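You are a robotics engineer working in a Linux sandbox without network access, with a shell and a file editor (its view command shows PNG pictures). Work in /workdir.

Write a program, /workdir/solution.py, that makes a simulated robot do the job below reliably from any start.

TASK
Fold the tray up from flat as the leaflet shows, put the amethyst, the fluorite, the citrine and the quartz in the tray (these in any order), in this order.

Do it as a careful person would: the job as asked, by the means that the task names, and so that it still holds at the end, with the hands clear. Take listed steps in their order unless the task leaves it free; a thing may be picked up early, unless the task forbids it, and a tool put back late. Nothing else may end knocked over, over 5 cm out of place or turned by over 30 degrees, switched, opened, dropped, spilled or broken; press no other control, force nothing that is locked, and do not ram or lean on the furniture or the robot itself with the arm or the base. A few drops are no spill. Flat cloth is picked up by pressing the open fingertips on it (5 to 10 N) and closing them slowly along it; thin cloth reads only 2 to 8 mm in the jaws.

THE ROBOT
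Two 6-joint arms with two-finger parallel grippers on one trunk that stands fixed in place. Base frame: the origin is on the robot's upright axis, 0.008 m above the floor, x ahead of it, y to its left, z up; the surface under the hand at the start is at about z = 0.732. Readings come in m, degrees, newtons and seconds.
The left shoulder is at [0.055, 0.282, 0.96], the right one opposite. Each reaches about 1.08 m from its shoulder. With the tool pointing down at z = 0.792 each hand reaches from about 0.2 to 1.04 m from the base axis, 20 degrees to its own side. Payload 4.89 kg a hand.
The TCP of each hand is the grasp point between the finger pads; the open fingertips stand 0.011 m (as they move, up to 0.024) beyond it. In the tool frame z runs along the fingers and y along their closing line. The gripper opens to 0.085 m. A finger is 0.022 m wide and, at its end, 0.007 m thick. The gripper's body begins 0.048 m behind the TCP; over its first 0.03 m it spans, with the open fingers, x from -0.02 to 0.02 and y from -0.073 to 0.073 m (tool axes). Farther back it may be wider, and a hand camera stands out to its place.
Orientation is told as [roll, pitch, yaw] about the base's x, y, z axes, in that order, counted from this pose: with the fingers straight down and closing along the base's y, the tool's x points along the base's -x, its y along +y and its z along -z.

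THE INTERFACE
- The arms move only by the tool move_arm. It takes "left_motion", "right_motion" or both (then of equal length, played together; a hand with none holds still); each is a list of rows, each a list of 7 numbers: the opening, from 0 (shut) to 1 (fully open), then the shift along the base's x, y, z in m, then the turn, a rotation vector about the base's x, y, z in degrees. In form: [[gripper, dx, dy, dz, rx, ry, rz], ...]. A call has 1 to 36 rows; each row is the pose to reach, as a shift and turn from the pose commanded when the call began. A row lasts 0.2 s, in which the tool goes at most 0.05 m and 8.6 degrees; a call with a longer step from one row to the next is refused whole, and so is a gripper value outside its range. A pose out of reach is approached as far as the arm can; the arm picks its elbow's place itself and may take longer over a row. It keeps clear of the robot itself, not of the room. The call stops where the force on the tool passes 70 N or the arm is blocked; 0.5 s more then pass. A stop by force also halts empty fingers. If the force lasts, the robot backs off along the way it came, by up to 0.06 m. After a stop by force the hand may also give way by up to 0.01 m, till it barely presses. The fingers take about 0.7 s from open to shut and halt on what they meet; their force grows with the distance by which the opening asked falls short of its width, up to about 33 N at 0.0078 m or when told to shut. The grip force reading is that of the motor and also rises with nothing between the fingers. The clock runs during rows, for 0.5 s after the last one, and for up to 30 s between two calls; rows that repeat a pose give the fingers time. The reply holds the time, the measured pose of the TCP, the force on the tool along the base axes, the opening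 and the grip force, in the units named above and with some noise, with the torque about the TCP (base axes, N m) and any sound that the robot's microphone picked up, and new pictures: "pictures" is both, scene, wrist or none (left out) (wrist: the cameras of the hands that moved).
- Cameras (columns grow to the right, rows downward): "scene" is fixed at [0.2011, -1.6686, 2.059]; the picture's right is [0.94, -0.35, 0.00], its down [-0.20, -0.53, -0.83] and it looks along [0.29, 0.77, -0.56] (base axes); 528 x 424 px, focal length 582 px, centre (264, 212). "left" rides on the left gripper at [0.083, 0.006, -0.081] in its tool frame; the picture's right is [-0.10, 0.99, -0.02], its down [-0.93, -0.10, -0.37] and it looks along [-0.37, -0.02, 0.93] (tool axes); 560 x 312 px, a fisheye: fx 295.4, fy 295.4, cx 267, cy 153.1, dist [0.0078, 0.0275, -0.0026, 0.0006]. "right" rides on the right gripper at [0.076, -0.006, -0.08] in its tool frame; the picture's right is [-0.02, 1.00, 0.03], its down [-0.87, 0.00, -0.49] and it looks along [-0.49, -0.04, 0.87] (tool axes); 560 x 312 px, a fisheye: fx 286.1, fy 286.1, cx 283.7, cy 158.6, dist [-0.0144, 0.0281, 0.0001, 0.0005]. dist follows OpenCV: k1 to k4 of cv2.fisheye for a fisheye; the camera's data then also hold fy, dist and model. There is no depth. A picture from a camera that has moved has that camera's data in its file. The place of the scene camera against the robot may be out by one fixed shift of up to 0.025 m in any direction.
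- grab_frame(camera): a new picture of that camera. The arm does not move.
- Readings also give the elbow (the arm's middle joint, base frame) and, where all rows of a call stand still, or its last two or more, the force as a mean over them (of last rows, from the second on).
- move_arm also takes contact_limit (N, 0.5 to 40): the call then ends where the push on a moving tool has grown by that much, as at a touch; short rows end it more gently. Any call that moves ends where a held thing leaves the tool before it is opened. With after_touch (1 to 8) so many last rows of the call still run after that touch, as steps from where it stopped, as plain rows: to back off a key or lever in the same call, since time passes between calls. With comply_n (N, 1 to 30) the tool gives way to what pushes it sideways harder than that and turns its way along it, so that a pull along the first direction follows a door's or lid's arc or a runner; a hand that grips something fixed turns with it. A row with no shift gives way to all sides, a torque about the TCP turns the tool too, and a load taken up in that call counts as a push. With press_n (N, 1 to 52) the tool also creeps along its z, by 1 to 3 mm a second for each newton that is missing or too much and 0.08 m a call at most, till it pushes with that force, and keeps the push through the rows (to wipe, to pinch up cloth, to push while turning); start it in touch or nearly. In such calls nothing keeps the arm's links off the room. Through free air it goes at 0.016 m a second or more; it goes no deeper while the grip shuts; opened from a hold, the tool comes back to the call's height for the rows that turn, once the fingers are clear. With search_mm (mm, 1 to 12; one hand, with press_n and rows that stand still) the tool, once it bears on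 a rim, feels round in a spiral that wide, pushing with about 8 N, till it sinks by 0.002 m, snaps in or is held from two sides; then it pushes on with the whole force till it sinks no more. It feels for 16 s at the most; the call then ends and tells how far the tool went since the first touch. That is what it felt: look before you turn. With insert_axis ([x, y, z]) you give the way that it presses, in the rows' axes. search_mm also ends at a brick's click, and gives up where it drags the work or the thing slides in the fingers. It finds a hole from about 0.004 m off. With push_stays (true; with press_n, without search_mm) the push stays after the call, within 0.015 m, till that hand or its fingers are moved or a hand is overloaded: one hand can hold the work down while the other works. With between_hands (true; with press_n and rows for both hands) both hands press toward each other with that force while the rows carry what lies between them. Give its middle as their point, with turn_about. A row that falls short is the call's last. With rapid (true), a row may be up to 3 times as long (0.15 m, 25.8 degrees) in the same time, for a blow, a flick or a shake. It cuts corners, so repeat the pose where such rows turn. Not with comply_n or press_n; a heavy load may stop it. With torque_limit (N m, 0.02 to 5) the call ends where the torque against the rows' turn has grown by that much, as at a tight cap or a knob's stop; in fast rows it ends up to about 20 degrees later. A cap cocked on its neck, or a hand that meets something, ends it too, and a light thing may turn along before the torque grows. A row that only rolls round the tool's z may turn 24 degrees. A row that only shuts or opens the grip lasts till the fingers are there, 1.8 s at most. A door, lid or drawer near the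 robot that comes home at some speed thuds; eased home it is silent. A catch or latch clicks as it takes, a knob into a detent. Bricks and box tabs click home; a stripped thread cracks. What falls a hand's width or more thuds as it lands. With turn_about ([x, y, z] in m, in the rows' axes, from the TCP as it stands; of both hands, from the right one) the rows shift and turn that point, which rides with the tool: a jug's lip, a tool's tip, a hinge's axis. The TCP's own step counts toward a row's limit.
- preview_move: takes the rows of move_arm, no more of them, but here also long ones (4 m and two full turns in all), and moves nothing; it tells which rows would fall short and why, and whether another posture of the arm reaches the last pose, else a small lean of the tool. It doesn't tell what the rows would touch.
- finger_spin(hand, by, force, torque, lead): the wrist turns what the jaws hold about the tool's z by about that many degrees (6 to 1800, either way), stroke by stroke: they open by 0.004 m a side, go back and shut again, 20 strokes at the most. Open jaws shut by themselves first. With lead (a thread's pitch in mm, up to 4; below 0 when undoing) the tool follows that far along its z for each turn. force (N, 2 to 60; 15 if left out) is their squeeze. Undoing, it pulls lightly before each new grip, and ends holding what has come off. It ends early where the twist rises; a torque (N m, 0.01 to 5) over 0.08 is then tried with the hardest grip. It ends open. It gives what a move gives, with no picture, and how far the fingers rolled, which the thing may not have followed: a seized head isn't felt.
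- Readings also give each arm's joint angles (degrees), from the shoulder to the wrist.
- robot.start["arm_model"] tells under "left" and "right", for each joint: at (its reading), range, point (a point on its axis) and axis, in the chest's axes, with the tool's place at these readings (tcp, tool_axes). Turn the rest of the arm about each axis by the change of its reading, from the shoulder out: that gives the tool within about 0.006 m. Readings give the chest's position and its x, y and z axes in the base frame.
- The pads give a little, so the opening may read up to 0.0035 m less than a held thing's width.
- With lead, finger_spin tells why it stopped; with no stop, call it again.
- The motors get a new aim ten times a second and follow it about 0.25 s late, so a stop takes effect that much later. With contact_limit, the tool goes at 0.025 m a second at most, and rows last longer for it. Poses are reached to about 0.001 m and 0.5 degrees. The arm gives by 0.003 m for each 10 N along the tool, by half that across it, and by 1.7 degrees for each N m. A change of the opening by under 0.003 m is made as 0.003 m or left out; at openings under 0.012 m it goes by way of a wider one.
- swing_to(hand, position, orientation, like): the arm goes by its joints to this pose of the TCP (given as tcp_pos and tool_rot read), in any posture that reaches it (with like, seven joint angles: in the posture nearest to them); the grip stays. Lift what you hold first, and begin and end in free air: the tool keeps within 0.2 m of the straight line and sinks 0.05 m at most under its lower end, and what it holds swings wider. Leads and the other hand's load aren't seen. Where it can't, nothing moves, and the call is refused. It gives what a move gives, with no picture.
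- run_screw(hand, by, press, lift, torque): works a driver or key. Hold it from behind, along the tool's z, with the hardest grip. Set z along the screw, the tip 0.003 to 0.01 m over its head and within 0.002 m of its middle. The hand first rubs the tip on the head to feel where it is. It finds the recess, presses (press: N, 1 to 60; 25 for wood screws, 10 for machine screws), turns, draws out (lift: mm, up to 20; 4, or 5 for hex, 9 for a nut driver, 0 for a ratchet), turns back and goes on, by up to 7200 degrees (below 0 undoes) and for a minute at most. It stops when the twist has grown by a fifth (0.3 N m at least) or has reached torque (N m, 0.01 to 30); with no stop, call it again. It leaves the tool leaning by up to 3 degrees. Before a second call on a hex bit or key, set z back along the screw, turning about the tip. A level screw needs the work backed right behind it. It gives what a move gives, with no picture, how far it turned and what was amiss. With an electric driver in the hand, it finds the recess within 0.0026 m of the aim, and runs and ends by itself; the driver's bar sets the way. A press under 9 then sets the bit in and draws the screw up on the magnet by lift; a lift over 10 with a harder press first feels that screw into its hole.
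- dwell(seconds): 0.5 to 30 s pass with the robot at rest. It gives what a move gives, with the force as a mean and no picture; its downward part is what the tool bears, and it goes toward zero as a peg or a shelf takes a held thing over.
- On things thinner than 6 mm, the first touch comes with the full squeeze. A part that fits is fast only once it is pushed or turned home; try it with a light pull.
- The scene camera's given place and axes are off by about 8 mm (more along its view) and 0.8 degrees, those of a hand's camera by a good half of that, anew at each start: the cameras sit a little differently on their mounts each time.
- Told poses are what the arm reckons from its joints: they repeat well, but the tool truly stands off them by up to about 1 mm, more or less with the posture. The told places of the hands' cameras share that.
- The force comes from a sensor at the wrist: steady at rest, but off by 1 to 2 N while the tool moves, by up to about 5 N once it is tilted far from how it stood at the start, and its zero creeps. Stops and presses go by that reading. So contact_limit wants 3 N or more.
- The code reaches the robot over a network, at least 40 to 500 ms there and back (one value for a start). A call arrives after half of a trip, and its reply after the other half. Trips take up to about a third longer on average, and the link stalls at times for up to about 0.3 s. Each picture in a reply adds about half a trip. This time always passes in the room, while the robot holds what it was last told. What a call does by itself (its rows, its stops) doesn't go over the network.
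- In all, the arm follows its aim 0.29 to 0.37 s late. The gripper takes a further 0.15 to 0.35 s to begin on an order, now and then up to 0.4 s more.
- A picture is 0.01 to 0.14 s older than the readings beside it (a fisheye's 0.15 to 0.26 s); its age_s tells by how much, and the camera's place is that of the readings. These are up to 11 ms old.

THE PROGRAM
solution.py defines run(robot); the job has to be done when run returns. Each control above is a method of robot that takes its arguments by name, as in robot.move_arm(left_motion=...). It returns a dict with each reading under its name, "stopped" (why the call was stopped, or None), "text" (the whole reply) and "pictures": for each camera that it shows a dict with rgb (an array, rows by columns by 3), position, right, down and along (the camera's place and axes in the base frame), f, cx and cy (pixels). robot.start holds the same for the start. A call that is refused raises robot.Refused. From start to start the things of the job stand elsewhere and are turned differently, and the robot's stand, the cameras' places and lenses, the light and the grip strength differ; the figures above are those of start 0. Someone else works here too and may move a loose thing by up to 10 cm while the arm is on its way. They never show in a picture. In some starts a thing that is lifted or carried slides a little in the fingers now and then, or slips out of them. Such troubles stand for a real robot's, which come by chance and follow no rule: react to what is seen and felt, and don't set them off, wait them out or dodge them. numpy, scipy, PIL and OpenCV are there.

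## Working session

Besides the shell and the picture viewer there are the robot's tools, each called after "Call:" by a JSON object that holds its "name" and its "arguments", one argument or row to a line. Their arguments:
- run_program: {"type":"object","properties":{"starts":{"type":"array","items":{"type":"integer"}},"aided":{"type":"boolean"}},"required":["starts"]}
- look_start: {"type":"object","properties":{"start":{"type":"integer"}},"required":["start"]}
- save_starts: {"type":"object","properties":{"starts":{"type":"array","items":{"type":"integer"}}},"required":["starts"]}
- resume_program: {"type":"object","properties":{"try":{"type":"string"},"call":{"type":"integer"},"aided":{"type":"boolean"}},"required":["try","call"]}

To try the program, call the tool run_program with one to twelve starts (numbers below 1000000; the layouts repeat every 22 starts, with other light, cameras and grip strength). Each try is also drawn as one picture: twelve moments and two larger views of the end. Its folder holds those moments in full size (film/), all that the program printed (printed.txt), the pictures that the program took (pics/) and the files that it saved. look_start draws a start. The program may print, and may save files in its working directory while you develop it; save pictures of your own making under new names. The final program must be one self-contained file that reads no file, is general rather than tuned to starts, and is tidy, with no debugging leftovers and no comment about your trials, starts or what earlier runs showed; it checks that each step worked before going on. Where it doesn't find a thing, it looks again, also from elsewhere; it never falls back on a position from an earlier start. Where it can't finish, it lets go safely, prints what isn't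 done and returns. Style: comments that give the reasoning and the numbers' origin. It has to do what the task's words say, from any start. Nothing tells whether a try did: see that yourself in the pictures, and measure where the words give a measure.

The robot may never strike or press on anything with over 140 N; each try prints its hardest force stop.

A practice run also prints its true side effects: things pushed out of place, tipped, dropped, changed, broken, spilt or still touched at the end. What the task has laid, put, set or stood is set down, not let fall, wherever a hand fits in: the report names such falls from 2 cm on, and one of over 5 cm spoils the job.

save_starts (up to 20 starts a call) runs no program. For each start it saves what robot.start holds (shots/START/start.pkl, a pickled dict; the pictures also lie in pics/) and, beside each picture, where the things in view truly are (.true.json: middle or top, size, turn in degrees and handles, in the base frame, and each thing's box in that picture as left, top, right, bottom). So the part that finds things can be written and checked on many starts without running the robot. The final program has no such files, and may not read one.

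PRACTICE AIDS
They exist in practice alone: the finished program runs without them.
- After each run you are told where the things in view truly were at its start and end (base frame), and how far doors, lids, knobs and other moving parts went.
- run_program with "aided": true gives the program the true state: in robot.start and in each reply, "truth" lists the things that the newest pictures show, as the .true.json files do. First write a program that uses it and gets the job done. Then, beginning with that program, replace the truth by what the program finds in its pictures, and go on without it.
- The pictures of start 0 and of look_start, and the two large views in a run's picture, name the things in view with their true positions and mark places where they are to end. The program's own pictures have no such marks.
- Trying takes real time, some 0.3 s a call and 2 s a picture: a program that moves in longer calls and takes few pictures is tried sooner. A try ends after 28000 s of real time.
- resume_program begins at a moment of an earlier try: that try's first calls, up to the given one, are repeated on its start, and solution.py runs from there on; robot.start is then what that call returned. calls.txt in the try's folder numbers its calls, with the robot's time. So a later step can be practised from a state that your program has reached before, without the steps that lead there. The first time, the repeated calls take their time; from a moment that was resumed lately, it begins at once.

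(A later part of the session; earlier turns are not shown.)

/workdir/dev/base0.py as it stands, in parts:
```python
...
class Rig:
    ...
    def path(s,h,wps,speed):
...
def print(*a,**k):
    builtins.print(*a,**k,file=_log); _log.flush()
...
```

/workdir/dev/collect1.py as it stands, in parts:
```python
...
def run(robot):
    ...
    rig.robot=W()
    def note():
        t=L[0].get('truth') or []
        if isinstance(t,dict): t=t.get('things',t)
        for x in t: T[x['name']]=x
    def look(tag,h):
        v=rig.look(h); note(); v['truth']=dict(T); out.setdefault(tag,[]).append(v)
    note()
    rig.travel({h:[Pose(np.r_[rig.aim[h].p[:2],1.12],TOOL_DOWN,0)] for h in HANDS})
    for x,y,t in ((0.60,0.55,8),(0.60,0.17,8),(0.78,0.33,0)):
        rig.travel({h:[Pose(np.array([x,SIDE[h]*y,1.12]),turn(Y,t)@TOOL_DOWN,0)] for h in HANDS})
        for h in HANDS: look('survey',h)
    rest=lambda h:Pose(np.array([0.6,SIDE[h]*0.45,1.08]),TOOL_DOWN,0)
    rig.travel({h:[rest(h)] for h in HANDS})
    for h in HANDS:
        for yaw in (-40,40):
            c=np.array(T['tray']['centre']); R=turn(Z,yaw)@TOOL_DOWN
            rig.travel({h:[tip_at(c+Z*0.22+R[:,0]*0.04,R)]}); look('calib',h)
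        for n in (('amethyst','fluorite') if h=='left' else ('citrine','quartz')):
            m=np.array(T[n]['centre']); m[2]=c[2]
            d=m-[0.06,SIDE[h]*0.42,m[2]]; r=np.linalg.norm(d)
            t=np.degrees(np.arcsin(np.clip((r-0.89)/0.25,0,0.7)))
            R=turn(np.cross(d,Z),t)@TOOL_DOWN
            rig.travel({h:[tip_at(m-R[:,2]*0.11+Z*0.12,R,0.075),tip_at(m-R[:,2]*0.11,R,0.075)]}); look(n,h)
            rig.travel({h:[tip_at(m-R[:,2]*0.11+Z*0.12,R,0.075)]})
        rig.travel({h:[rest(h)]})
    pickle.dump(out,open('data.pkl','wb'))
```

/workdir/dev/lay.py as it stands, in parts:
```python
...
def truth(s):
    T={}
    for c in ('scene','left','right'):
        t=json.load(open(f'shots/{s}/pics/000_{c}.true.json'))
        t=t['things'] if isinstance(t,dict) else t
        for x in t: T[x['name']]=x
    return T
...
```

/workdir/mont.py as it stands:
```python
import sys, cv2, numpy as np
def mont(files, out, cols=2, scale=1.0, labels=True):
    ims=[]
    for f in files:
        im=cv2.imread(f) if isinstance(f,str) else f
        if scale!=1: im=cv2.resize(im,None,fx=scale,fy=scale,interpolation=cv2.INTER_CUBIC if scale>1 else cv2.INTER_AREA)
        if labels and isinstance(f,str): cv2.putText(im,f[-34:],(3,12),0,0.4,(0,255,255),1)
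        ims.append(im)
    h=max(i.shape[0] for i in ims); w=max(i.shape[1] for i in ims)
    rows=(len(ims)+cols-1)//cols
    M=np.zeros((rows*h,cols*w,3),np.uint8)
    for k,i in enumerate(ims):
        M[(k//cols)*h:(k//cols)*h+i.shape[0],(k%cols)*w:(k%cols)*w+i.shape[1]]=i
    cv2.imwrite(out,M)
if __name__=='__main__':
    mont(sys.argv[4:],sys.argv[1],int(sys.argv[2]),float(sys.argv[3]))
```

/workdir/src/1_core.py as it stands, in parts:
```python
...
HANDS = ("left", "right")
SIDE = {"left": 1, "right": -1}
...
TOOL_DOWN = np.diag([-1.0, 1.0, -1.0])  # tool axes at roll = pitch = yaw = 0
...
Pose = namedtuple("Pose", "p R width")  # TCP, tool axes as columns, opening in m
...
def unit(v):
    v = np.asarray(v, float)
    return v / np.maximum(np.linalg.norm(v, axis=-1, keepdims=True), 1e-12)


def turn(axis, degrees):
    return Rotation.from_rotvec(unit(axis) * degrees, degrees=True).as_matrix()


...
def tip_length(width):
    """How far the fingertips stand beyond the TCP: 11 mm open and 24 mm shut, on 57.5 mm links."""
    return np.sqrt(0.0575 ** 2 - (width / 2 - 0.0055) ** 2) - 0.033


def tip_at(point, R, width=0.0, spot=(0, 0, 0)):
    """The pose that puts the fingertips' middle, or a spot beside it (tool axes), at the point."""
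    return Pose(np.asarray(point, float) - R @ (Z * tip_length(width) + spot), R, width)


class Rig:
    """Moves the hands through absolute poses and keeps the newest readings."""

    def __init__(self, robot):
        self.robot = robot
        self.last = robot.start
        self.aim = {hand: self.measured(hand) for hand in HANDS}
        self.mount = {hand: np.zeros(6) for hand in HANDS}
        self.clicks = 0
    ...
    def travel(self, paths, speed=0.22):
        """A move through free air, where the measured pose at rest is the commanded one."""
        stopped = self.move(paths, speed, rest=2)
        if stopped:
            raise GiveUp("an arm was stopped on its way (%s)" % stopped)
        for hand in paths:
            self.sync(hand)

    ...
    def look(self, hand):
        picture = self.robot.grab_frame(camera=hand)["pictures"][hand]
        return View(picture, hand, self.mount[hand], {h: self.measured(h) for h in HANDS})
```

View /workdir/tmp/m.png

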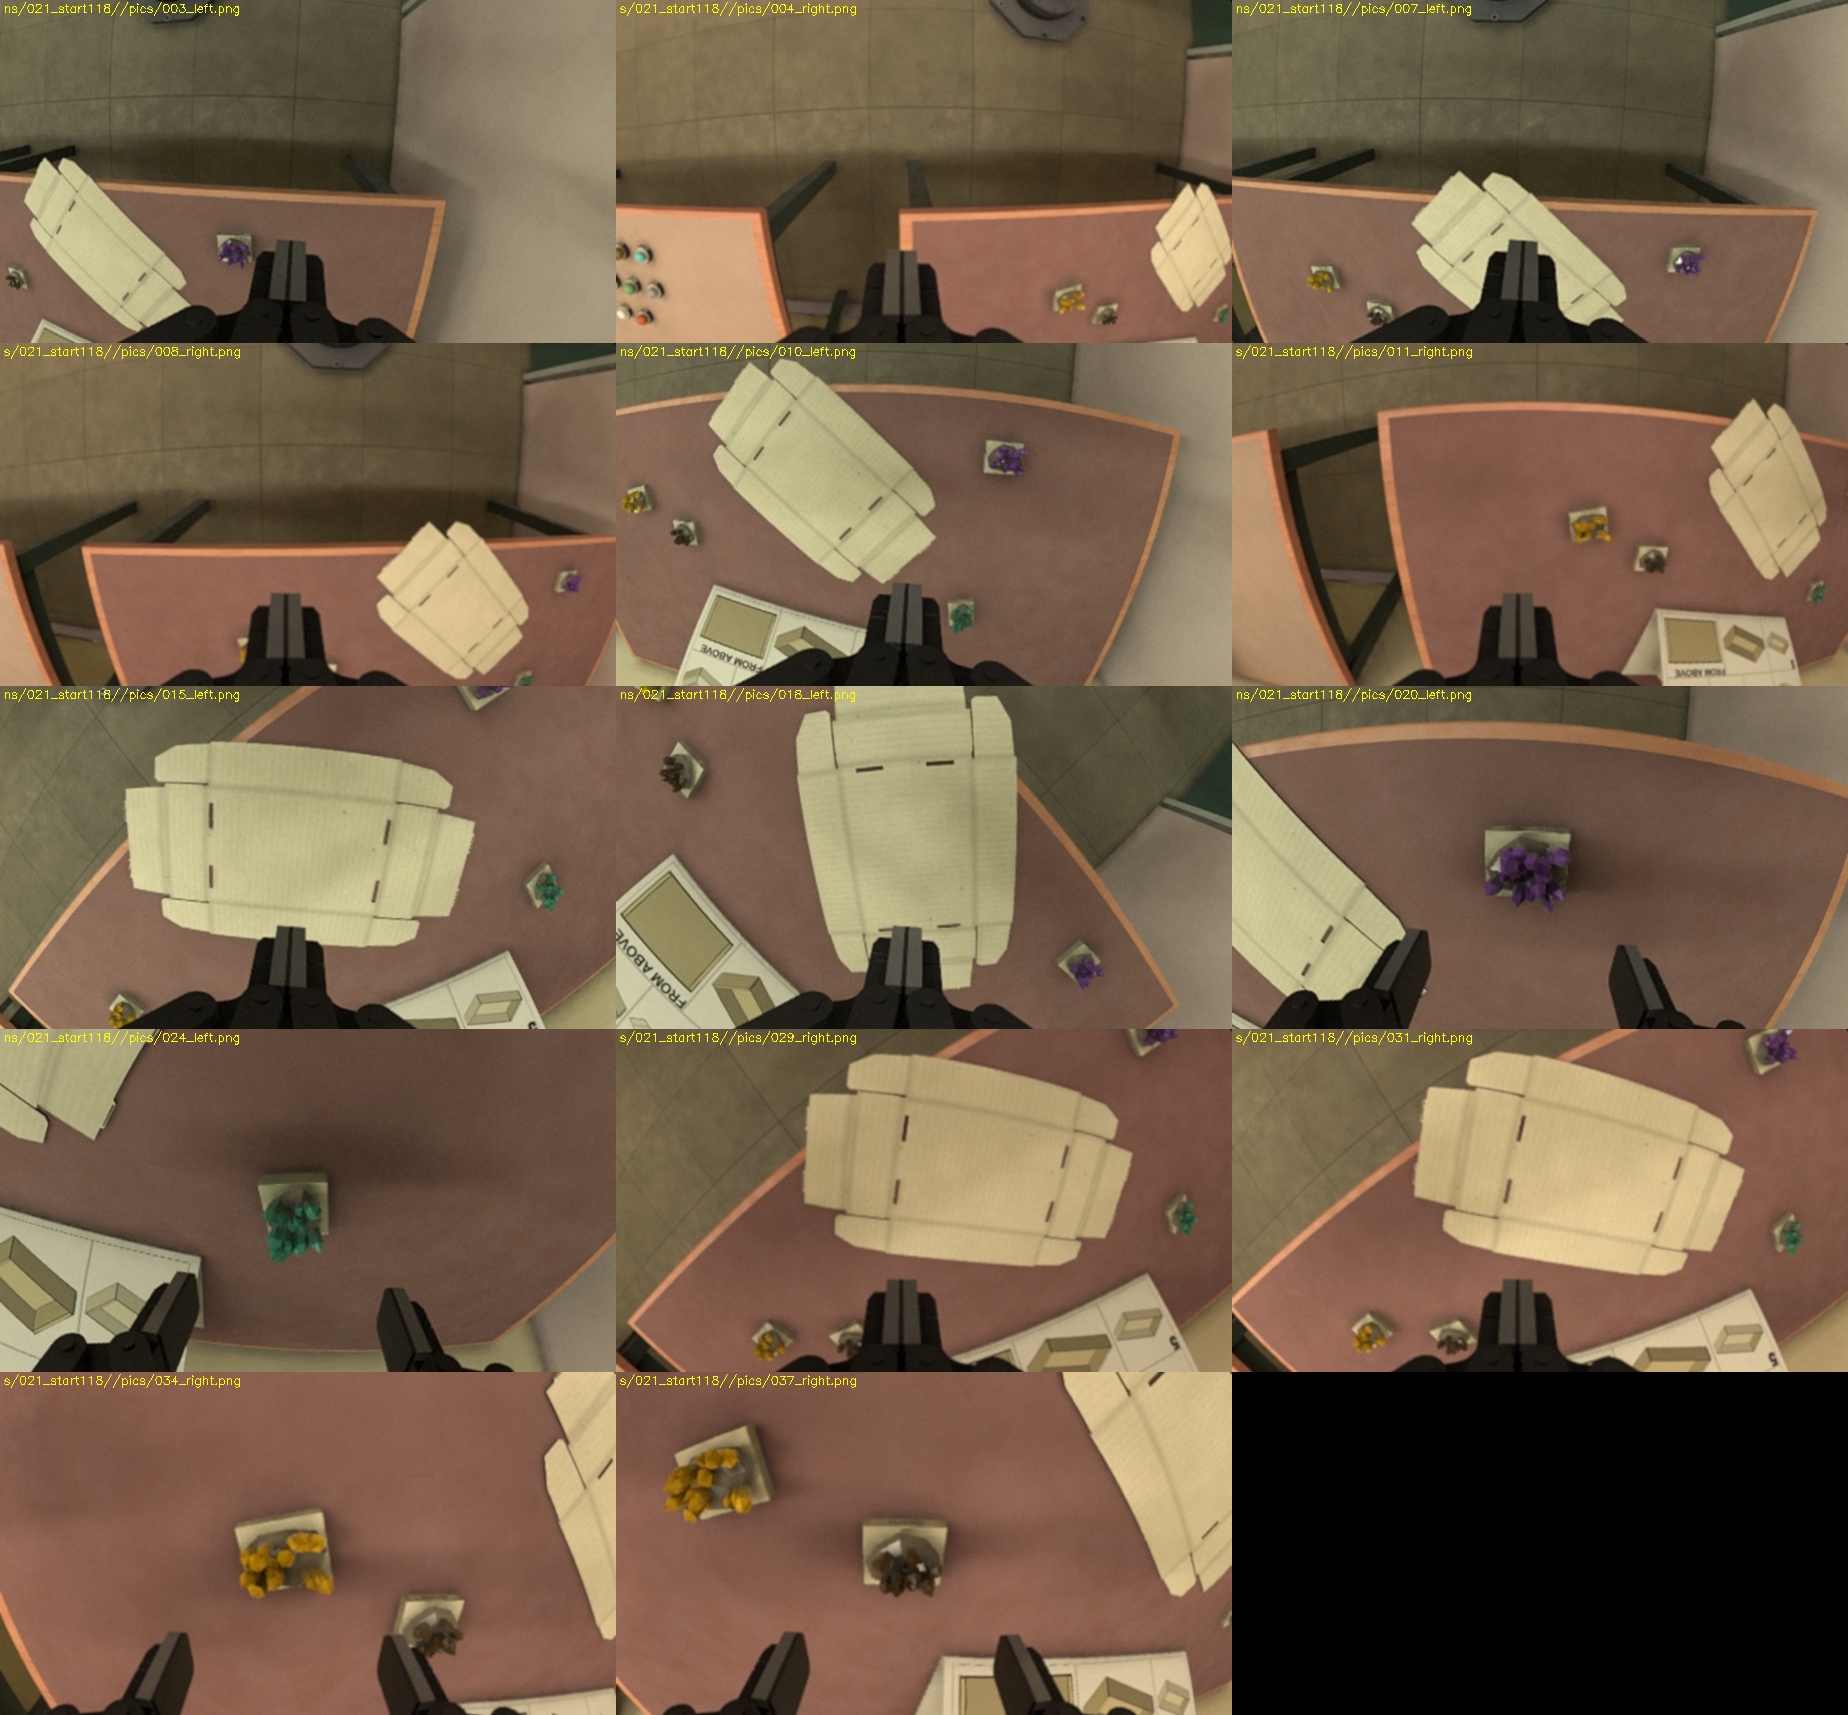

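```bash
cd /workdir
d=runs/014_start3/pics; python3 mont.py tmp/m.png 2 1.6 $d/038_left.png $d/039_right.png $d/058_right.png $d/100_left.png $d/166_left.png $d/167_right.png
```

```text
(no output)
```

View /workdir/tmp/m.png

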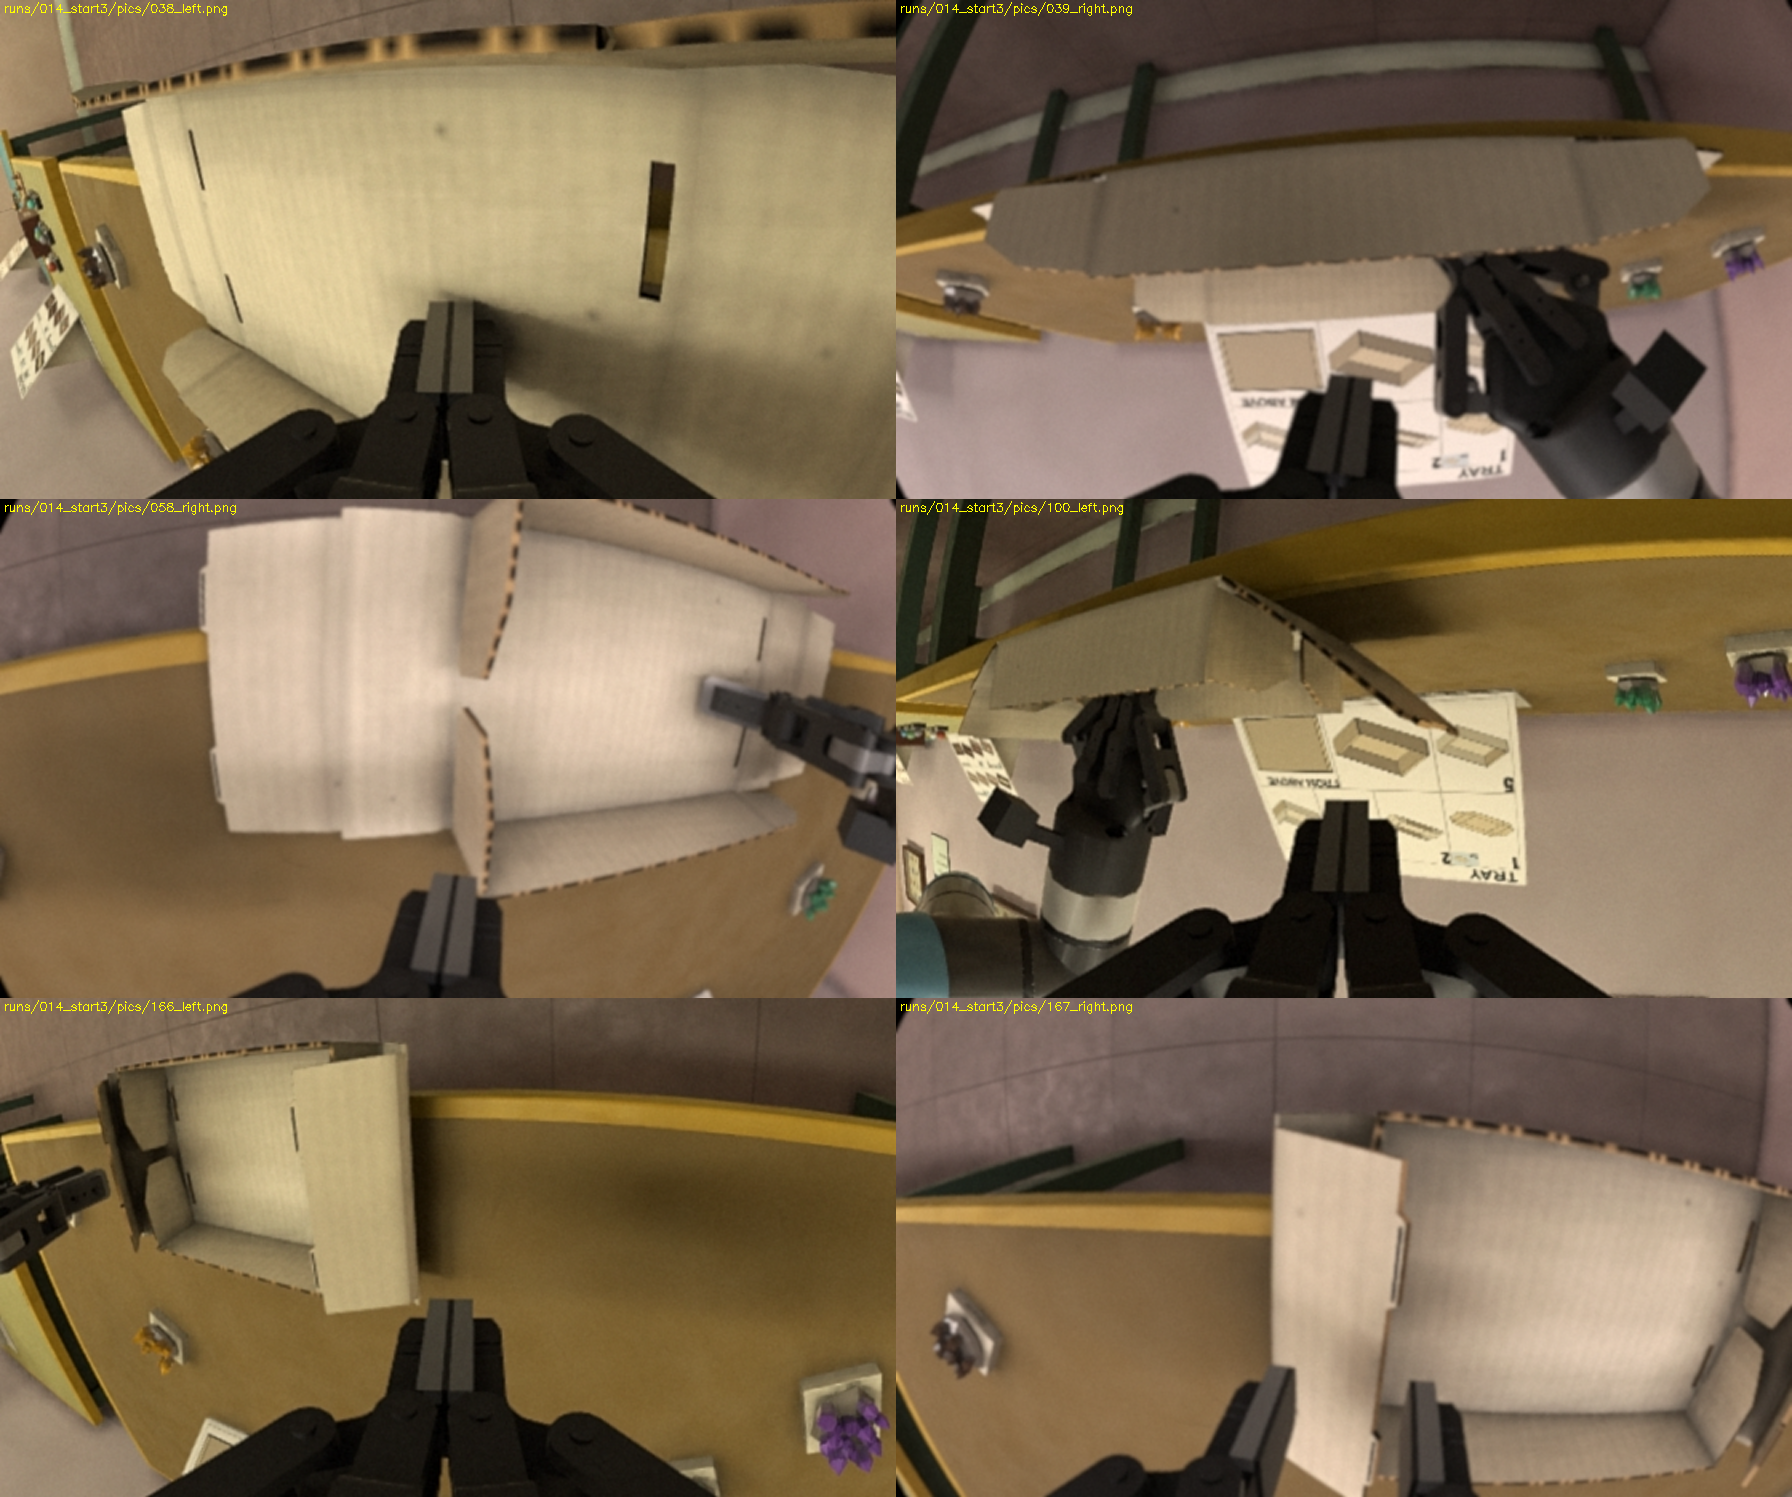

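```bash
cd /workdir && python3 - <<'E'
s=open('src/1_core.py').read()
s=s.replace('''class Rig:''','''def shoulder(hand):
    """Where the arm's first two axes meet (from the robot's arm model)."""
    return np.array([0.06, 0.42 * SIDE[hand], 0.96])


def spare_reach(hand, pose):
    """How far the arm is from fully stretched. The lengths are the arm model's: upper arm and
    forearm 0.817 m, wrist offsets 0.127 and 0.1 m, wrist to TCP 0.242 m."""
    wrist = pose.p - 0.242 * pose.R[:, 2] - shoulder(hand)
    swing = np.degrees(np.arcsin(0.127 / np.hypot(*wrist[:2])))
    across = turn(Z, 90 + SIDE[hand] * swing) @ unit(wrist * (1, 1, 0))
    forearm_end = wrist + 0.127 * SIDE[hand] * across - 0.1 * unit(np.cross(pose.R[:, 2], across))
    return 0.817 - np.linalg.norm(forearm_end)


def within_reach(hand, pose):
    """The pose, drawn back toward the shoulder as far as needed; good enough for looking."""
    while spare_reach(hand, pose) < 0.02:
        pose = pose._replace(p=pose.p + 0.01 * unit((shoulder(hand) - pose.p) * (1, 1, 0)))
    return pose


class Rig:''')
open('src/1_core.py','w').write(s)
s=open('dev/collect1.py').read()
s=s.replace("((0.60,0.55,8),(0.60,0.17,8),(0.78,0.33,0))","((0.62,0.2,0),(0.76,0.45,0),(0.79,0.17,0))").replace("SIDE[h]*y,1.12]","SIDE[h]*y,1.10]").replace("p[:2],1.12]","p[:2],1.10]")
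s=s.replace("[tip_at(c+Z*0.22+R[:,0]*0.04,R)]","[within_reach(h,tip_at(c+Z*0.22+R[:,0]*0.05,R))]")
s=s.replace('''            t=np.degrees(np.arcsin(np.clip((r-0.89)/0.25,0,0.7)))
            R=turn(np.cross(d,Z),t)@TOOL_DOWN
            rig.travel({h:[tip_at(m-R[:,2]*0.11+Z*0.12,R,0.075),tip_at(m-R[:,2]*0.11,R,0.075)]}); look(n,h)
            rig.travel({h:[tip_at(m-R[:,2]*0.11+Z*0.12,R,0.075)]})''','''            for t in range(0,45,3):
                R=turn(np.cross(d,Z),t)@TOOL_DOWN
                if spare_reach(h,tip_at(m+Z*0.06,R,0.05))>0.015: break
            up=within_reach(h,tip_at(m-R[:,2]*0.11+Z*0.12,R,0.075))
            rig.travel({h:[up,within_reach(h,tip_at(m-R[:,2]*0.11-R[:,0]*0.02,R,0.075))]}); look(n,h)
            rig.travel({h:[up]})''')
open('dev/collect1.py','w').write(s)
E
cat src/1_core.py dev/collect1.py > solution.py; python3 - <<'E'
exec(open('/workdir/solution.py').read())
for h,p in (('left',[0.985,0.42,0.76]),('right',[0.06+0.925*.8,-0.42+0.925*.6,0.76]),('left',[0.79,0.17,1.1]),('right',[0.76,-0.45,1.1]),('left',[0.5122,0.2273,1.0121])):
    print(spare_reach(h,Pose(np.array(p),TOOL_DOWN,0)))
print(0.817-np.linalg.norm(np.array([0.4291, 0.366, 0.2942])-[0.06,0.42,0]))
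for t in (0,10,20,30): print(t,spare_reach('left',tip_at([1.054,0.434,0.81],turn(np.cross(X,Z),t)@TOOL_DOWN,0.05)))
E
```

```text
-0.0003199932469644118
-0.0003199932469644118
0.05347181429270109
0.1149403563107877
0.340541661298552
0.34191637578211553
0 -0.07614184139418312
10 -0.02936872118604561
20 0.01343709237084667
30 0.05020155972688489
```

Call:
{"name": "run_program", "arguments": {
  "starts": [118],
  "aided": true
}}

```text
start 118: the program ran to its end; ended at 51 s after 33 calls; force stops 0; side effects: none; picture: runs/022_start118/film.png
truly, at the start (base frame, m): tray middle [0.824, 0.177, 0.746], turned -131.0 degrees; amethyst middle [0.77, 0.46, 0.767], turned -87.0 degrees; tray inside top [0.827, 0.175, 0.747], turned -131.0 degrees; fluorite middle [1.054, 0.434, 0.766], turned 9.0 degrees; citrine middle [0.878, -0.221, 0.767], turned 102.0 degrees; quartz middle [0.94, -0.102, 0.765], turned -91.0 degrees; tray right inner wall middle [0.706, 0.039, 0.746], turned to 0.0 degrees (shut 90.0, open 0.0); tray right wall top middle [0.723, 0.06, 0.746], turned to 0.0 degrees (shut 90.0, open 0.0); tray right outer wall middle [0.741, 0.081, 0.746], turned to 0.0 degrees (shut 90.0, open 0.0); tray right front ear middle [0.67, 0.138, 0.746], turned to 0.0 degrees (shut 90.0, open 0.0); tray right back ear middle [0.809, 0.019, 0.746], turned to 0.0 degrees (shut 90.0, open 0.0); tray front wall middle [0.754, 0.238, 0.746], turned to 0.0 degrees (shut 90.0, open 0.0)
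truly, at the end (base frame, m): tray middle [0.824, 0.177, 0.746], turned -131.0 degrees; amethyst middle [0.77, 0.46, 0.767], turned -87.0 degrees; tray inside top [0.827, 0.175, 0.747], turned -131.0 degrees; fluorite middle [1.054, 0.434, 0.766], turned 9.0 degrees; citrine middle [0.878, -0.221, 0.767], turned 102.0 degrees; quartz middle [0.94, -0.102, 0.765], turned -91.0 degrees; tray front wall middle [0.754, 0.238, 0.746], turned to 0.0 degrees (shut 90.0, open 0.0); tray left front ear middle [0.84, 0.336, 0.746], turned to 0.0 degrees (shut 90.0, open 0.0)
truly, parts that move: tray right inner wall turns from 90 (shut) to 0 (open) degrees: 0 at the start, 0 to 0 on the way, 0 at the end; tray right wall top turns from 90 (shut) to 0 (open) degrees: 0 at the start, 0 to 0 on the way, 0 at the end; tray right outer wall turns from 90 (shut) to 0 (open) degrees: 0 at the start, 0 to 0 on the way, 0 at the end; tray right front ear turns from 90 (shut) to 0 (open) degrees: 0 at the start, 0 to 0 on the way, 0 at the end; tray right back ear turns from 90 (shut) to 0 (open) degrees: 0 at the start, 0 to 0 on the way, 0 at the end; tray front wall turns from 90 (shut) to 0 (open) degrees: 0 at the start, 0 to 0 on the way, 0 at the end; tray left front ear turns from 90 (shut) to 0 (open) degrees: 0 at the start, 0 to 0 on the way, 0 at the end; tray left wall top turns from 90 (shut) to 0 (open) degrees: 0 at the start, 0 to 0 on the way, 0 at the end
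```

```bash
cd /workdir && cat > src/2_view.py <<'E'


# ---------------------------------------------------------------- pictures

class Grid:
    """Square cells on a level plane: rows run along x and columns along y."""

    def __init__(self, middle, half, step):
        self.step = step
        counts = np.round(np.broadcast_to(half, 2) / step).astype(int)
        axes = [m + step * np.arange(-n, n + 1) for m, n in zip(middle, counts)]
        self.xy = np.stack(np.meshgrid(*axes, indexing="ij"), -1)
        self.shape = self.xy.shape[:2]

    def at(self, z):
        return np.dstack([self.xy, np.full(self.shape, z)])

    def read(self, layer, points):
        """The layer's values at these points; zero outside the grid."""
        cells = (np.asarray(points)[..., :2] - self.xy[0, 0]) / self.step
        values = ndimage.map_coordinates(np.asarray(layer, float), cells.reshape(-1, 2).T, order=1)
        return values.reshape(cells.shape[:-1])


def hand_hulls(pose):
    """Corner points of convex pieces that enclose a hand."""
    half, tip = pose.width / 2, tip_length(pose.width)
    # Cross-sections as (z, half extent in x, least y, greatest y) in tool axes, from the tip back.
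    sections = [(tip + 0.002, 0.013, half - 0.002, half + 0.010),
                (tip - 0.036, 0.016, half - 0.002, half + 0.017),
                (tip - 0.044, 0.022, half - 0.004, half + 0.034),
                (-0.046, 0.022, 0.0, 0.070),
                (-0.080, 0.040, 0.0, 0.070),
                (-0.130, 0.046, 0.0, 0.046),
                (-0.190, 0.050, 0.0, 0.050),
                (-0.300, 0.070, 0.0, 0.070)]
    pieces = [[(sx * x, sy * y, z) for z, x, *ys in pair for sx in (-1, 1) for y in ys]
              for pair in zip(sections, sections[1:]) for sy in (-1, 1)]
    camera = [(x, y, z) for x in (0.03, 0.11) for y in (-0.03, 0.03) for z in (-0.135, -0.065)]
    return [pose.p + np.array(piece) @ pose.R.T for piece in pieces + [camera]]


class View:
    """A picture from a hand's fisheye camera."""

    def __init__(self, picture, hand, mount, poses):
        self.hand = hand
        self.mount = mount  # shift and turn against the told place; shared, so calibration applies
        self.picture = picture
        self.axes = Rotation.from_matrix(
            np.column_stack([picture[k] for k in ("right", "down", "along")])).as_matrix()
        self.rgb = cv2.GaussianBlur(np.asarray(picture["rgb"], np.float32), (0, 0), 0.7)
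        # Without red, pale card stands out best from wood, the table's top and its own brown cuts.
        self.light = self.rgb[..., 1:].mean(2)
        hidden = np.zeros(self.light.shape, np.uint8)
        for owner, pose in poses.items():
            for piece in hand_hulls(pose)[:6 if owner == hand else None]:  # its own fingers only
                if np.all(unit(piece - self.eye) @ self.axes[:, 2] > -0.3):
                    cv2.fillConvexPoly(hidden, cv2.convexHull(self.project(piece).astype(np.int32)), 1)
        rows, columns = np.indices(hidden.shape)
        # The lens goes dark about 1.1 focal lengths from the picture's centre.
        in_lens = np.hypot(columns - picture["cx"], rows - picture["cy"]) < 1.08 * picture["f"]
        self.clear = ndimage.binary_erosion(in_lens & (hidden == 0), iterations=3).astype(np.float32)

    @property
    def eye(self):
        return self.picture["position"] + self.axes @ self.mount[:3]

    def project(self, points):
        picture = self.picture
        ray = (points - self.eye) @ (self.axes @ Rotation.from_rotvec(self.mount[3:]).as_matrix())
        off_axis = np.hypot(ray[..., 0], ray[..., 1]) + 1e-12
        angle = np.arctan2(off_axis, ray[..., 2])
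        stretch = np.polyval(np.r_[picture["dist"][::-1], 1], angle ** 2) * angle / off_axis
        return (ray[..., :2] * stretch[..., None] * (picture["f"], picture["fy"])
                + (picture["cx"], picture["cy"]))

    @staticmethod
    def read(image, pixels):
        return ndimage.map_coordinates(image, [pixels[..., 1], pixels[..., 0]], order=1, mode="nearest")

    def plan(self, image, points):
        """The image laid onto a grid of points, and where these are in sight."""
        pixels = self.project(points).astype(np.float32)
        return (cv2.remap(image, pixels, None, cv2.INTER_LINEAR, borderMode=cv2.BORDER_REPLICATE),
                cv2.remap(self.clear, pixels, None, cv2.INTER_NEAREST) > 0)

    def across(self, points, along, outward):
        """The pixels of points on an edge, and the picture's direction outward across it."""
        pixels = self.project(points)
        tangent = unit(self.project(points + 1e-4 * along) - pixels)
        out = self.project(points + 1e-4 * outward) - pixels
        return pixels, unit(out - tangent * np.sum(out * tangent, -1, keepdims=True))

    def drop(self, pixels, normals):
        """By what share the light falls across these pixels; shares don't change with exposure."""
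        inner, outer = (self.read(self.light, pixels + s * normals) for s in (-1.2, 1.2))
        return (inner - outer) / (np.maximum(inner, outer) + 10)
E
cat > src/3_tray.py <<'E'


# ---------------------------------------------------------------- the tray's shape

# The blank's pattern, measured from its middle: u runs along it and v across. It is scaled to
# the size that the cameras find.
CARD = 0.0028                      # thickness; the creases lie in its middle plane
WALL_V, WALL = 0.069, 0.048        # a long wall's crease, and the height of all walls
EAR_U, EAR_END = 0.100, 0.161      # an ear's crease and its end
END_U, TOP_U, INNER_U, FLAP_END = 0.103, 0.151, 0.1576, 0.204  # an end flap's creases and end
SLOT_U, SLOT_V = (0.0945, 0.0985), (0.0215, 0.0445)

Panel = namedtuple("Panel", "parent pivot axis outline cuts")
Edges = namedtuple("Edges", "point along outward face panel")


def make_panels():
    """The blank's panels by name. `cuts` are the outline's free edges, by their first corner."""
    def panel(parent, crease, outward, outline, cuts, su=1, sv=1):
        return Panel(parent, outward * crease + Z * CARD / 2, np.cross(outward, Z),
                     np.array([(su * u, sv * v, CARD) for u, v in outline]), cuts)

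    def strip(u0, u1, half):
        return [(u0, half), (u1, half), (u1, -half), (u0, -half)]

    rim = WALL_V + WALL
    wall = [(-EAR_U, WALL_V), (-EAR_U, rim), (EAR_U, rim), (EAR_U, WALL_V)]
    ear = [(EAR_U, 0.115), (0.146, 0.115), (EAR_END, 0.105), (EAR_END, 0.079), (0.149, 0.072),
           (EAR_U, 0.072)]
    panels = {"base": panel(None, 0, X, strip(-END_U, END_U, WALL_V), [])}
    for s in (1, -1):
        panels["wall", s] = panel("base", WALL_V, s * Y, wall, [1], sv=s)
        panels["outer", s] = panel("base", END_U, s * X, strip(END_U, TOP_U, 0.0704), [0, 2], s)
        panels["top", s] = panel(("outer", s), TOP_U, s * X, strip(TOP_U, INNER_U, 0.066), [], s)
        panels["inner", s] = panel(("top", s), INNER_U, s * X, strip(INNER_U, FLAP_END, 0.066),
                                   [0, 1, 2], s)
        for end in (1, -1):
            panels["ear", end, s] = panel(("wall", s), EAR_U, end * X, ear, [0, 1, 2, 3], end, s)
    return panels


def pattern_edges(spacing=0.004):
    """Points along the cut edges and the slots of the flat blank, on its upper face."""
    lines = [(name, p.outline[i], p.outline[i + 1], p.outline.mean(0), 1)
             for name, p in PANELS.items() for i in p.cuts]
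    for mirror in np.array([(1, 1, 1), (1, -1, 1), (-1, 1, 1), (-1, -1, 1)]):
        slot = mirror * [(SLOT_U[i], SLOT_V[j], CARD) for i, j in ((0, 0), (0, 1), (1, 1), (1, 0))]
        lines += [("base", slot[i - 1], slot[i], slot.mean(0), -1) for i in range(4)]
    rows = []
    for name, a, b, middle, sense in lines:
        outward = np.cross(unit(b - a), Z)
        outward *= sense * np.sign(outward @ (a - middle))
        count = max(1, round(np.linalg.norm(b - a) / spacing))
        rows += [(a + (b - a) * (k + 0.5) / count, unit(b - a), outward, Z, NAMES.index(name))
                 for k in range(count)]
    return Edges(*map(np.array, zip(*rows)))


PANELS = make_panels()
NAMES = list(PANELS)
PATTERN = pattern_edges()


class Tray:
    """Where the tray lies and how far each crease is folded. U points to the robot's left
    and V toward the robot; heights count from the table."""

    def __init__(self, z):
        self.middle = np.array([0.0, 0.0, z])
        self.yaw = 90.0
        self.scale = 1.0
        self.fold = dict.fromkeys(NAMES, 0.0)

    @property
    def axes(self):
        return turn(Z, self.yaw)

    @property
    def U(self):
        return self.axes[:, 0]

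    @property
    def V(self):
        return self.axes[:, 1]

    def at(self, u, v, z):
        return self.middle + self.axes @ (u, v, z) * self.scale

    def local(self, points):
        return (points - self.middle) @ self.axes / self.scale

    def frames(self):
        """For each panel (R, t) such that a point p of the pattern lies at scale * R p + t."""
        frames = {None: (self.axes, self.middle)}
        for name, panel in PANELS.items():
            R, t = frames[panel.parent]
            own = turn(panel.axis, self.fold[name])
            frames[name] = R @ own, t + self.scale * R @ (panel.pivot - own @ panel.pivot)
        return [np.array([frames[name][i] for name in NAMES]) for i in (0, 1)]

    def edges(self):
        R, t = (part[PATTERN.panel] for part in self.frames())
        point, along, outward, face = (np.einsum("nij,nj->ni", R, part) for part in PATTERN[:4])
        return Edges(self.scale * point + t, along, outward, face, PATTERN.panel)

    def covered(self, points, eye):
        """Which of these points have a panel between them and the eye."""
        hidden = np.zeros(len(points), bool)
        for panel, R, t in zip(PANELS.values(), *self.frames()):
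            a, b = ((q - t) @ R / self.scale - Z * CARD / 2 for q in (points, eye))
            share = a[:, 2] / (a[:, 2] - b[2] + 1e-12)
            hit = (a + (b - a) * share[:, None])[:, :2]
            corners = panel.outline[:, :2]
            hidden |= ((share > 0) & (share < 1)
                       & np.all((hit > corners.min(0) - 0.001) & (hit < corners.max(0) + 0.001), 1))
        return hidden

    def seen(self, view):
        """The edge points that the view should show: their numbers, pixels and outward normals.
        Either the pale face ends at such a point, or, seen from behind, the dark cut begins."""
        edges = self.edges()
        sight = unit(view.eye - edges.point)
        face_on = np.sum(sight * edges.face, 1) > 0
        cut_on = np.sum(sight * edges.outward, 1) > 0.5
        pixels, normals = view.across(edges.point, edges.along,
                                      np.where(face_on[:, None], edges.outward, -edges.face))
        lifted = edges.point + 0.002 * edges.outward + 0.001 * edges.face
        shown = (face_on | cut_on) & (view.read(view.clear, pixels) > 0.99) & ~self.covered(lifted, view.eye)
        # While an ear still lies beside an end flap, only a slit parts the two.
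        for end in (1, -1):
            side = np.sign(PATTERN.point[:, 1])
            flat = np.where(side > 0, self.fold["wall", 1], self.fold["wall", -1]) < 60
            shown &= ~(flat & (edges.panel == NAMES.index(("outer", end))))
        return np.flatnonzero(shown), pixels[shown], normals[shown]


# ---------------------------------------------------------------- finding the tray

def search_tray(tray, views, grid, yaws):
    """Slides the tray's outline over the views and puts the tray where most light falls off
    across it. Lying panels are sought at the table's height and standing ones at the rim's."""
    edges = tray.edges()
    standing = np.abs(edges.face[:, 2]) < 0.5
    outward = np.where(standing[:, None], -edges.face, edges.outward) @ tray.axes
    points = tray.local(edges.point) * tray.scale
    groups = [(points[use], outward[use]) for use in (
        (points[:, 2] < 0.006) & ~standing & (edges.panel > 0), standing & (edges.outward[:, 2] > 0.9))]
    for end in (1, -1):
        if tray.fold["inner", end] > 80:  # a finished end wall's rim is a fold, not a cut
            rim = np.array([(end * END_U, v, WALL) for v in np.linspace(-WALL_V, WALL_V, 35)])
            groups[1] = np.r_[groups[1][0], rim * tray.scale], np.r_[groups[1][1], [end * X] * len(rim)]
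    layers = []
    for points, outward in groups:
        if len(points):
            slope, count = np.zeros((2, *grid.shape), np.float32), np.zeros(grid.shape, np.float32)
            for view in views:
                light, clear = view.plan(view.light, grid.at(tray.middle[2] + points[:, 2].mean()))
                rise = np.array(np.gradient(cv2.GaussianBlur(np.log(light + 10), (0, 0), 1.2)))
                clear = ndimage.binary_erosion(clear, iterations=2)
                slope += clear * rise / (np.hypot(*rise) + 0.04)  # all clear edges count alike
                count += clear
            layers.append((points, outward, slope / np.maximum(count, 1)))
    reach = int(0.24 / grid.step)
    best = -np.inf
    for yaw in yaws:
        score = 0
        for points, outward, slope in layers:
            R = turn(Z, yaw)
            cells = tuple(np.round((points @ R.T)[:, :2].T / grid.step).astype(int) + reach)
            for axis in (0, 1):
                kernel = np.zeros((2 * reach + 1,) * 2, np.float32)
                np.add.at(kernel, cells, -(outward @ R.T)[:, axis])
                score = score + cv2.filter2D(slope[axis], -1, kernel, borderType=cv2.BORDER_CONSTANT)
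        if score.max() > best:
            best, tray.yaw = score.max(), yaw
            tray.middle[:2] = grid.xy[np.unravel_index(score.argmax(), grid.shape)]


def match_edges(tray, view, reach):
    """For each edge point in sight, the likeliest fall of light within `reach` (m) of it."""
    numbers, pixels, normals = tray.seen(view)
    distance = np.linalg.norm(tray.edges().point[numbers] - view.eye, axis=1)
    shares = np.linspace(-1, 1, 61)
    offsets = np.maximum(reach * view.picture["f"] / distance, 2)[:, None] * shares
    line = pixels[:, None] + offsets[..., None] * normals[:, None]
    inner, outer = (view.read(view.light, line + s * normals[:, None]) for s in (-1, 1))
    pick = np.argmax((inner - outer) * (1 - 0.2 * shares ** 4), 1)
    found = line[np.arange(len(pick)), pick]
    good = (np.abs(shares[pick]) < 0.8) & (view.drop(found, normals) > 0.07)
    return numbers, found, normals, good


def fit_tray(tray, views, reaches, folds=(), mounts=(), height=False):
    """Refines the tray's place, and these creases, on ever nearer edges. With `mounts` the cameras'
    places and the blank's size are found too. Returns each view's share of edges found."""
    def state():
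        return np.concatenate([tray.middle, [tray.yaw, tray.scale], [tray.fold[n] for n in folds], *mounts])

    def adopt(x):
        tray.middle, tray.yaw, tray.scale = x[:3].copy(), x[3], x[4]
        tray.fold.update(zip(folds, x[5:]))
        for mount, values in zip(mounts, x[5 + len(folds):].reshape(-1, 6)):
            mount[:] = values

    def misfit(change):
        adopt(first + change * spread)
        points = tray.edges().point
        gaps = np.concatenate([np.sum((view.project(points[numbers]) - found) * normals, 1)[good]
                               for view, (numbers, found, normals, good) in zip(views, matches)])
        return np.r_[np.sign(gaps) * np.sqrt(np.log1p(gaps ** 2)), 2 * change]

    # How far each unknown may be off. A hand camera's told place is about 3 mm and 0.3 degrees
    # off along each axis.
    spread = np.concatenate([[0.02, 0.02, 0.02 if height else 1e-6, 10, 0.03 if mounts else 1e-6],
                             [10] * len(folds), *[[0.003] * 3 + [0.005] * 3] * len(mounts)])
    first, change = state(), np.zeros(len(spread))
    for reach in reaches:
        matches = [match_edges(tray, view, reach) for view in views]
        change = optimize.least_squares(misfit, change, method="lm", max_nfev=8 * (len(change) + 1)).x
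        adopt(first + change * spread)
    found = [match_edges(tray, view, reaches[-1])[3] for view in views]
    return np.array([good.mean() if len(good) > 30 else np.nan for good in found])
E
cat > dev/lib.py <<'E'
import glob,pickle,sys,os,time
for f in sorted(glob.glob('/workdir/src/*.py')): exec(compile(open(f).read(),f,'exec'))
np.set_printoptions(suppress=True,precision=3,linewidth=200)
sys.path.insert(0,'/workdir')
def load(run):
    d=pickle.load(open(run+'/data.pkl','rb')); mount={h:np.zeros(6) for h in HANDS}; out={}
    for k,l in d.items():
        out[k]=[]
        for v in l:
            w=View(v['pic'],v['hand'],mount[v['hand']],{h:Pose(*p) for h,p in v['poses'].items()}); w.truth=v['truth']; w.poses=v['poses']; out[k].append(w)
    return out,mount
def draw(view,tray=None,s=2,reach=0.003):
    im=cv2.resize(np.asarray(view.picture['rgb'])[...,::-1].astype(np.uint8),None,fx=s,fy=s,interpolation=cv2.INTER_CUBIC)
    c,_=cv2.findContours(cv2.resize(view.clear.astype(np.uint8),None,fx=s,fy=s),cv2.RETR_LIST,cv2.CHAIN_APPROX_NONE); cv2.drawContours(im,c,-1,(255,128,0),1)
    if tray is not None:
        n,px,nr=tray.seen(view); good=match_edges(tray,view,reach)[3]
        for p,g in zip(px,good): cv2.circle(im,tuple(np.round(((p+.5)*s-.5)*16).astype(int)),20,(0,255,0) if g else (0,0,255),-1,cv2.LINE_AA,4)
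    return im
def sheet(ims,cols,out='/workdir/tmp/m.png'):
    h=max(i.shape[0] for i in ims); w=max(i.shape[1] for i in ims); rows=-(-len(ims)//cols); S=np.zeros((rows*h,cols*w,3),np.uint8)
    for k,i in enumerate(ims): S[k//cols*h:k//cols*h+i.shape[0],k%cols*w:k%cols*w+i.shape[1]]=i
    cv2.imwrite(out,S)
E
cat > dev/t1.py <<'E'
from lib import *
d,mount=load(sys.argv[1]); T=d['calib'][-1].truth['tray']; print(T['centre'],T['yaw']%180)
tray=Tray(0.74); t=time.time()
search_tray(tray,d['survey'],Grid((0.85,0),(0.45,0.8),0.005),range(0,180,3)); print(tray.middle,tray.yaw,time.time()-t)
print(fit_tray(tray,d['survey'],(0.015,0.01),height=True),tray.middle,tray.yaw,time.time()-t)
V=d['survey']+d['calib']; tray.middle[2]=T['centre'][2]-CARD/2
print(fit_tray(tray,V,(0.015,0.006,0.003),mounts=list(mount.values())),tray.middle*1e3,tray.yaw,tray.scale,time.time()-t); print({h:m*1e3 for h,m in mount.items()})
g=Grid((0,0),(0.13,0.22),0.00025); P=tray.middle+g.xy[...,:1]*tray.V*tray.scale+g.xy[...,1:]*tray.U*tray.scale+Z*CARD
A=0;W=0
for v in d['calib']:
    im,ok=v.plan(np.asarray(v.picture['rgb'],np.float32),P); w=ok/np.linalg.norm(P-v.eye,axis=2)**6; A=A+im*w[...,None]; W=W+w[...,None]
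im=(A/np.maximum(W,1e-9))[...,::-1].astype(np.uint8).copy()
for p in PATTERN.point: cv2.circle(im,(int(round((p[0]+.22)/.00025)),int(round((p[1]+.13)/.00025))),1,(255,0,0),-1)
cv2.imwrite('/workdir/tmp/m.png',im)
E
python3 dev/t1.py runs/022_start118
```

```text
[0.824, 0.177, 0.746] 49.0
[0.82 0.18 0.74] 48 0.29491162300109863
[0.996 0.986 0.992 0.97  1.    0.989] [0.821 0.179 0.742] 49.37075716541001 0.4514923095703125
[0.889 0.954 0.911 0.977 0.893 0.93  0.815 0.829 0.895 0.869] [824.61  176.759 744.6  ] 49.22911539898787 1.0015873575124536 0.925147294998169
{'left': array([-0.594,  1.567, -3.33 , -9.741, -3.294,  4.943]), 'right': array([-3.37 ,  0.922, -2.618,  0.176, -1.466, -1.359])}
```

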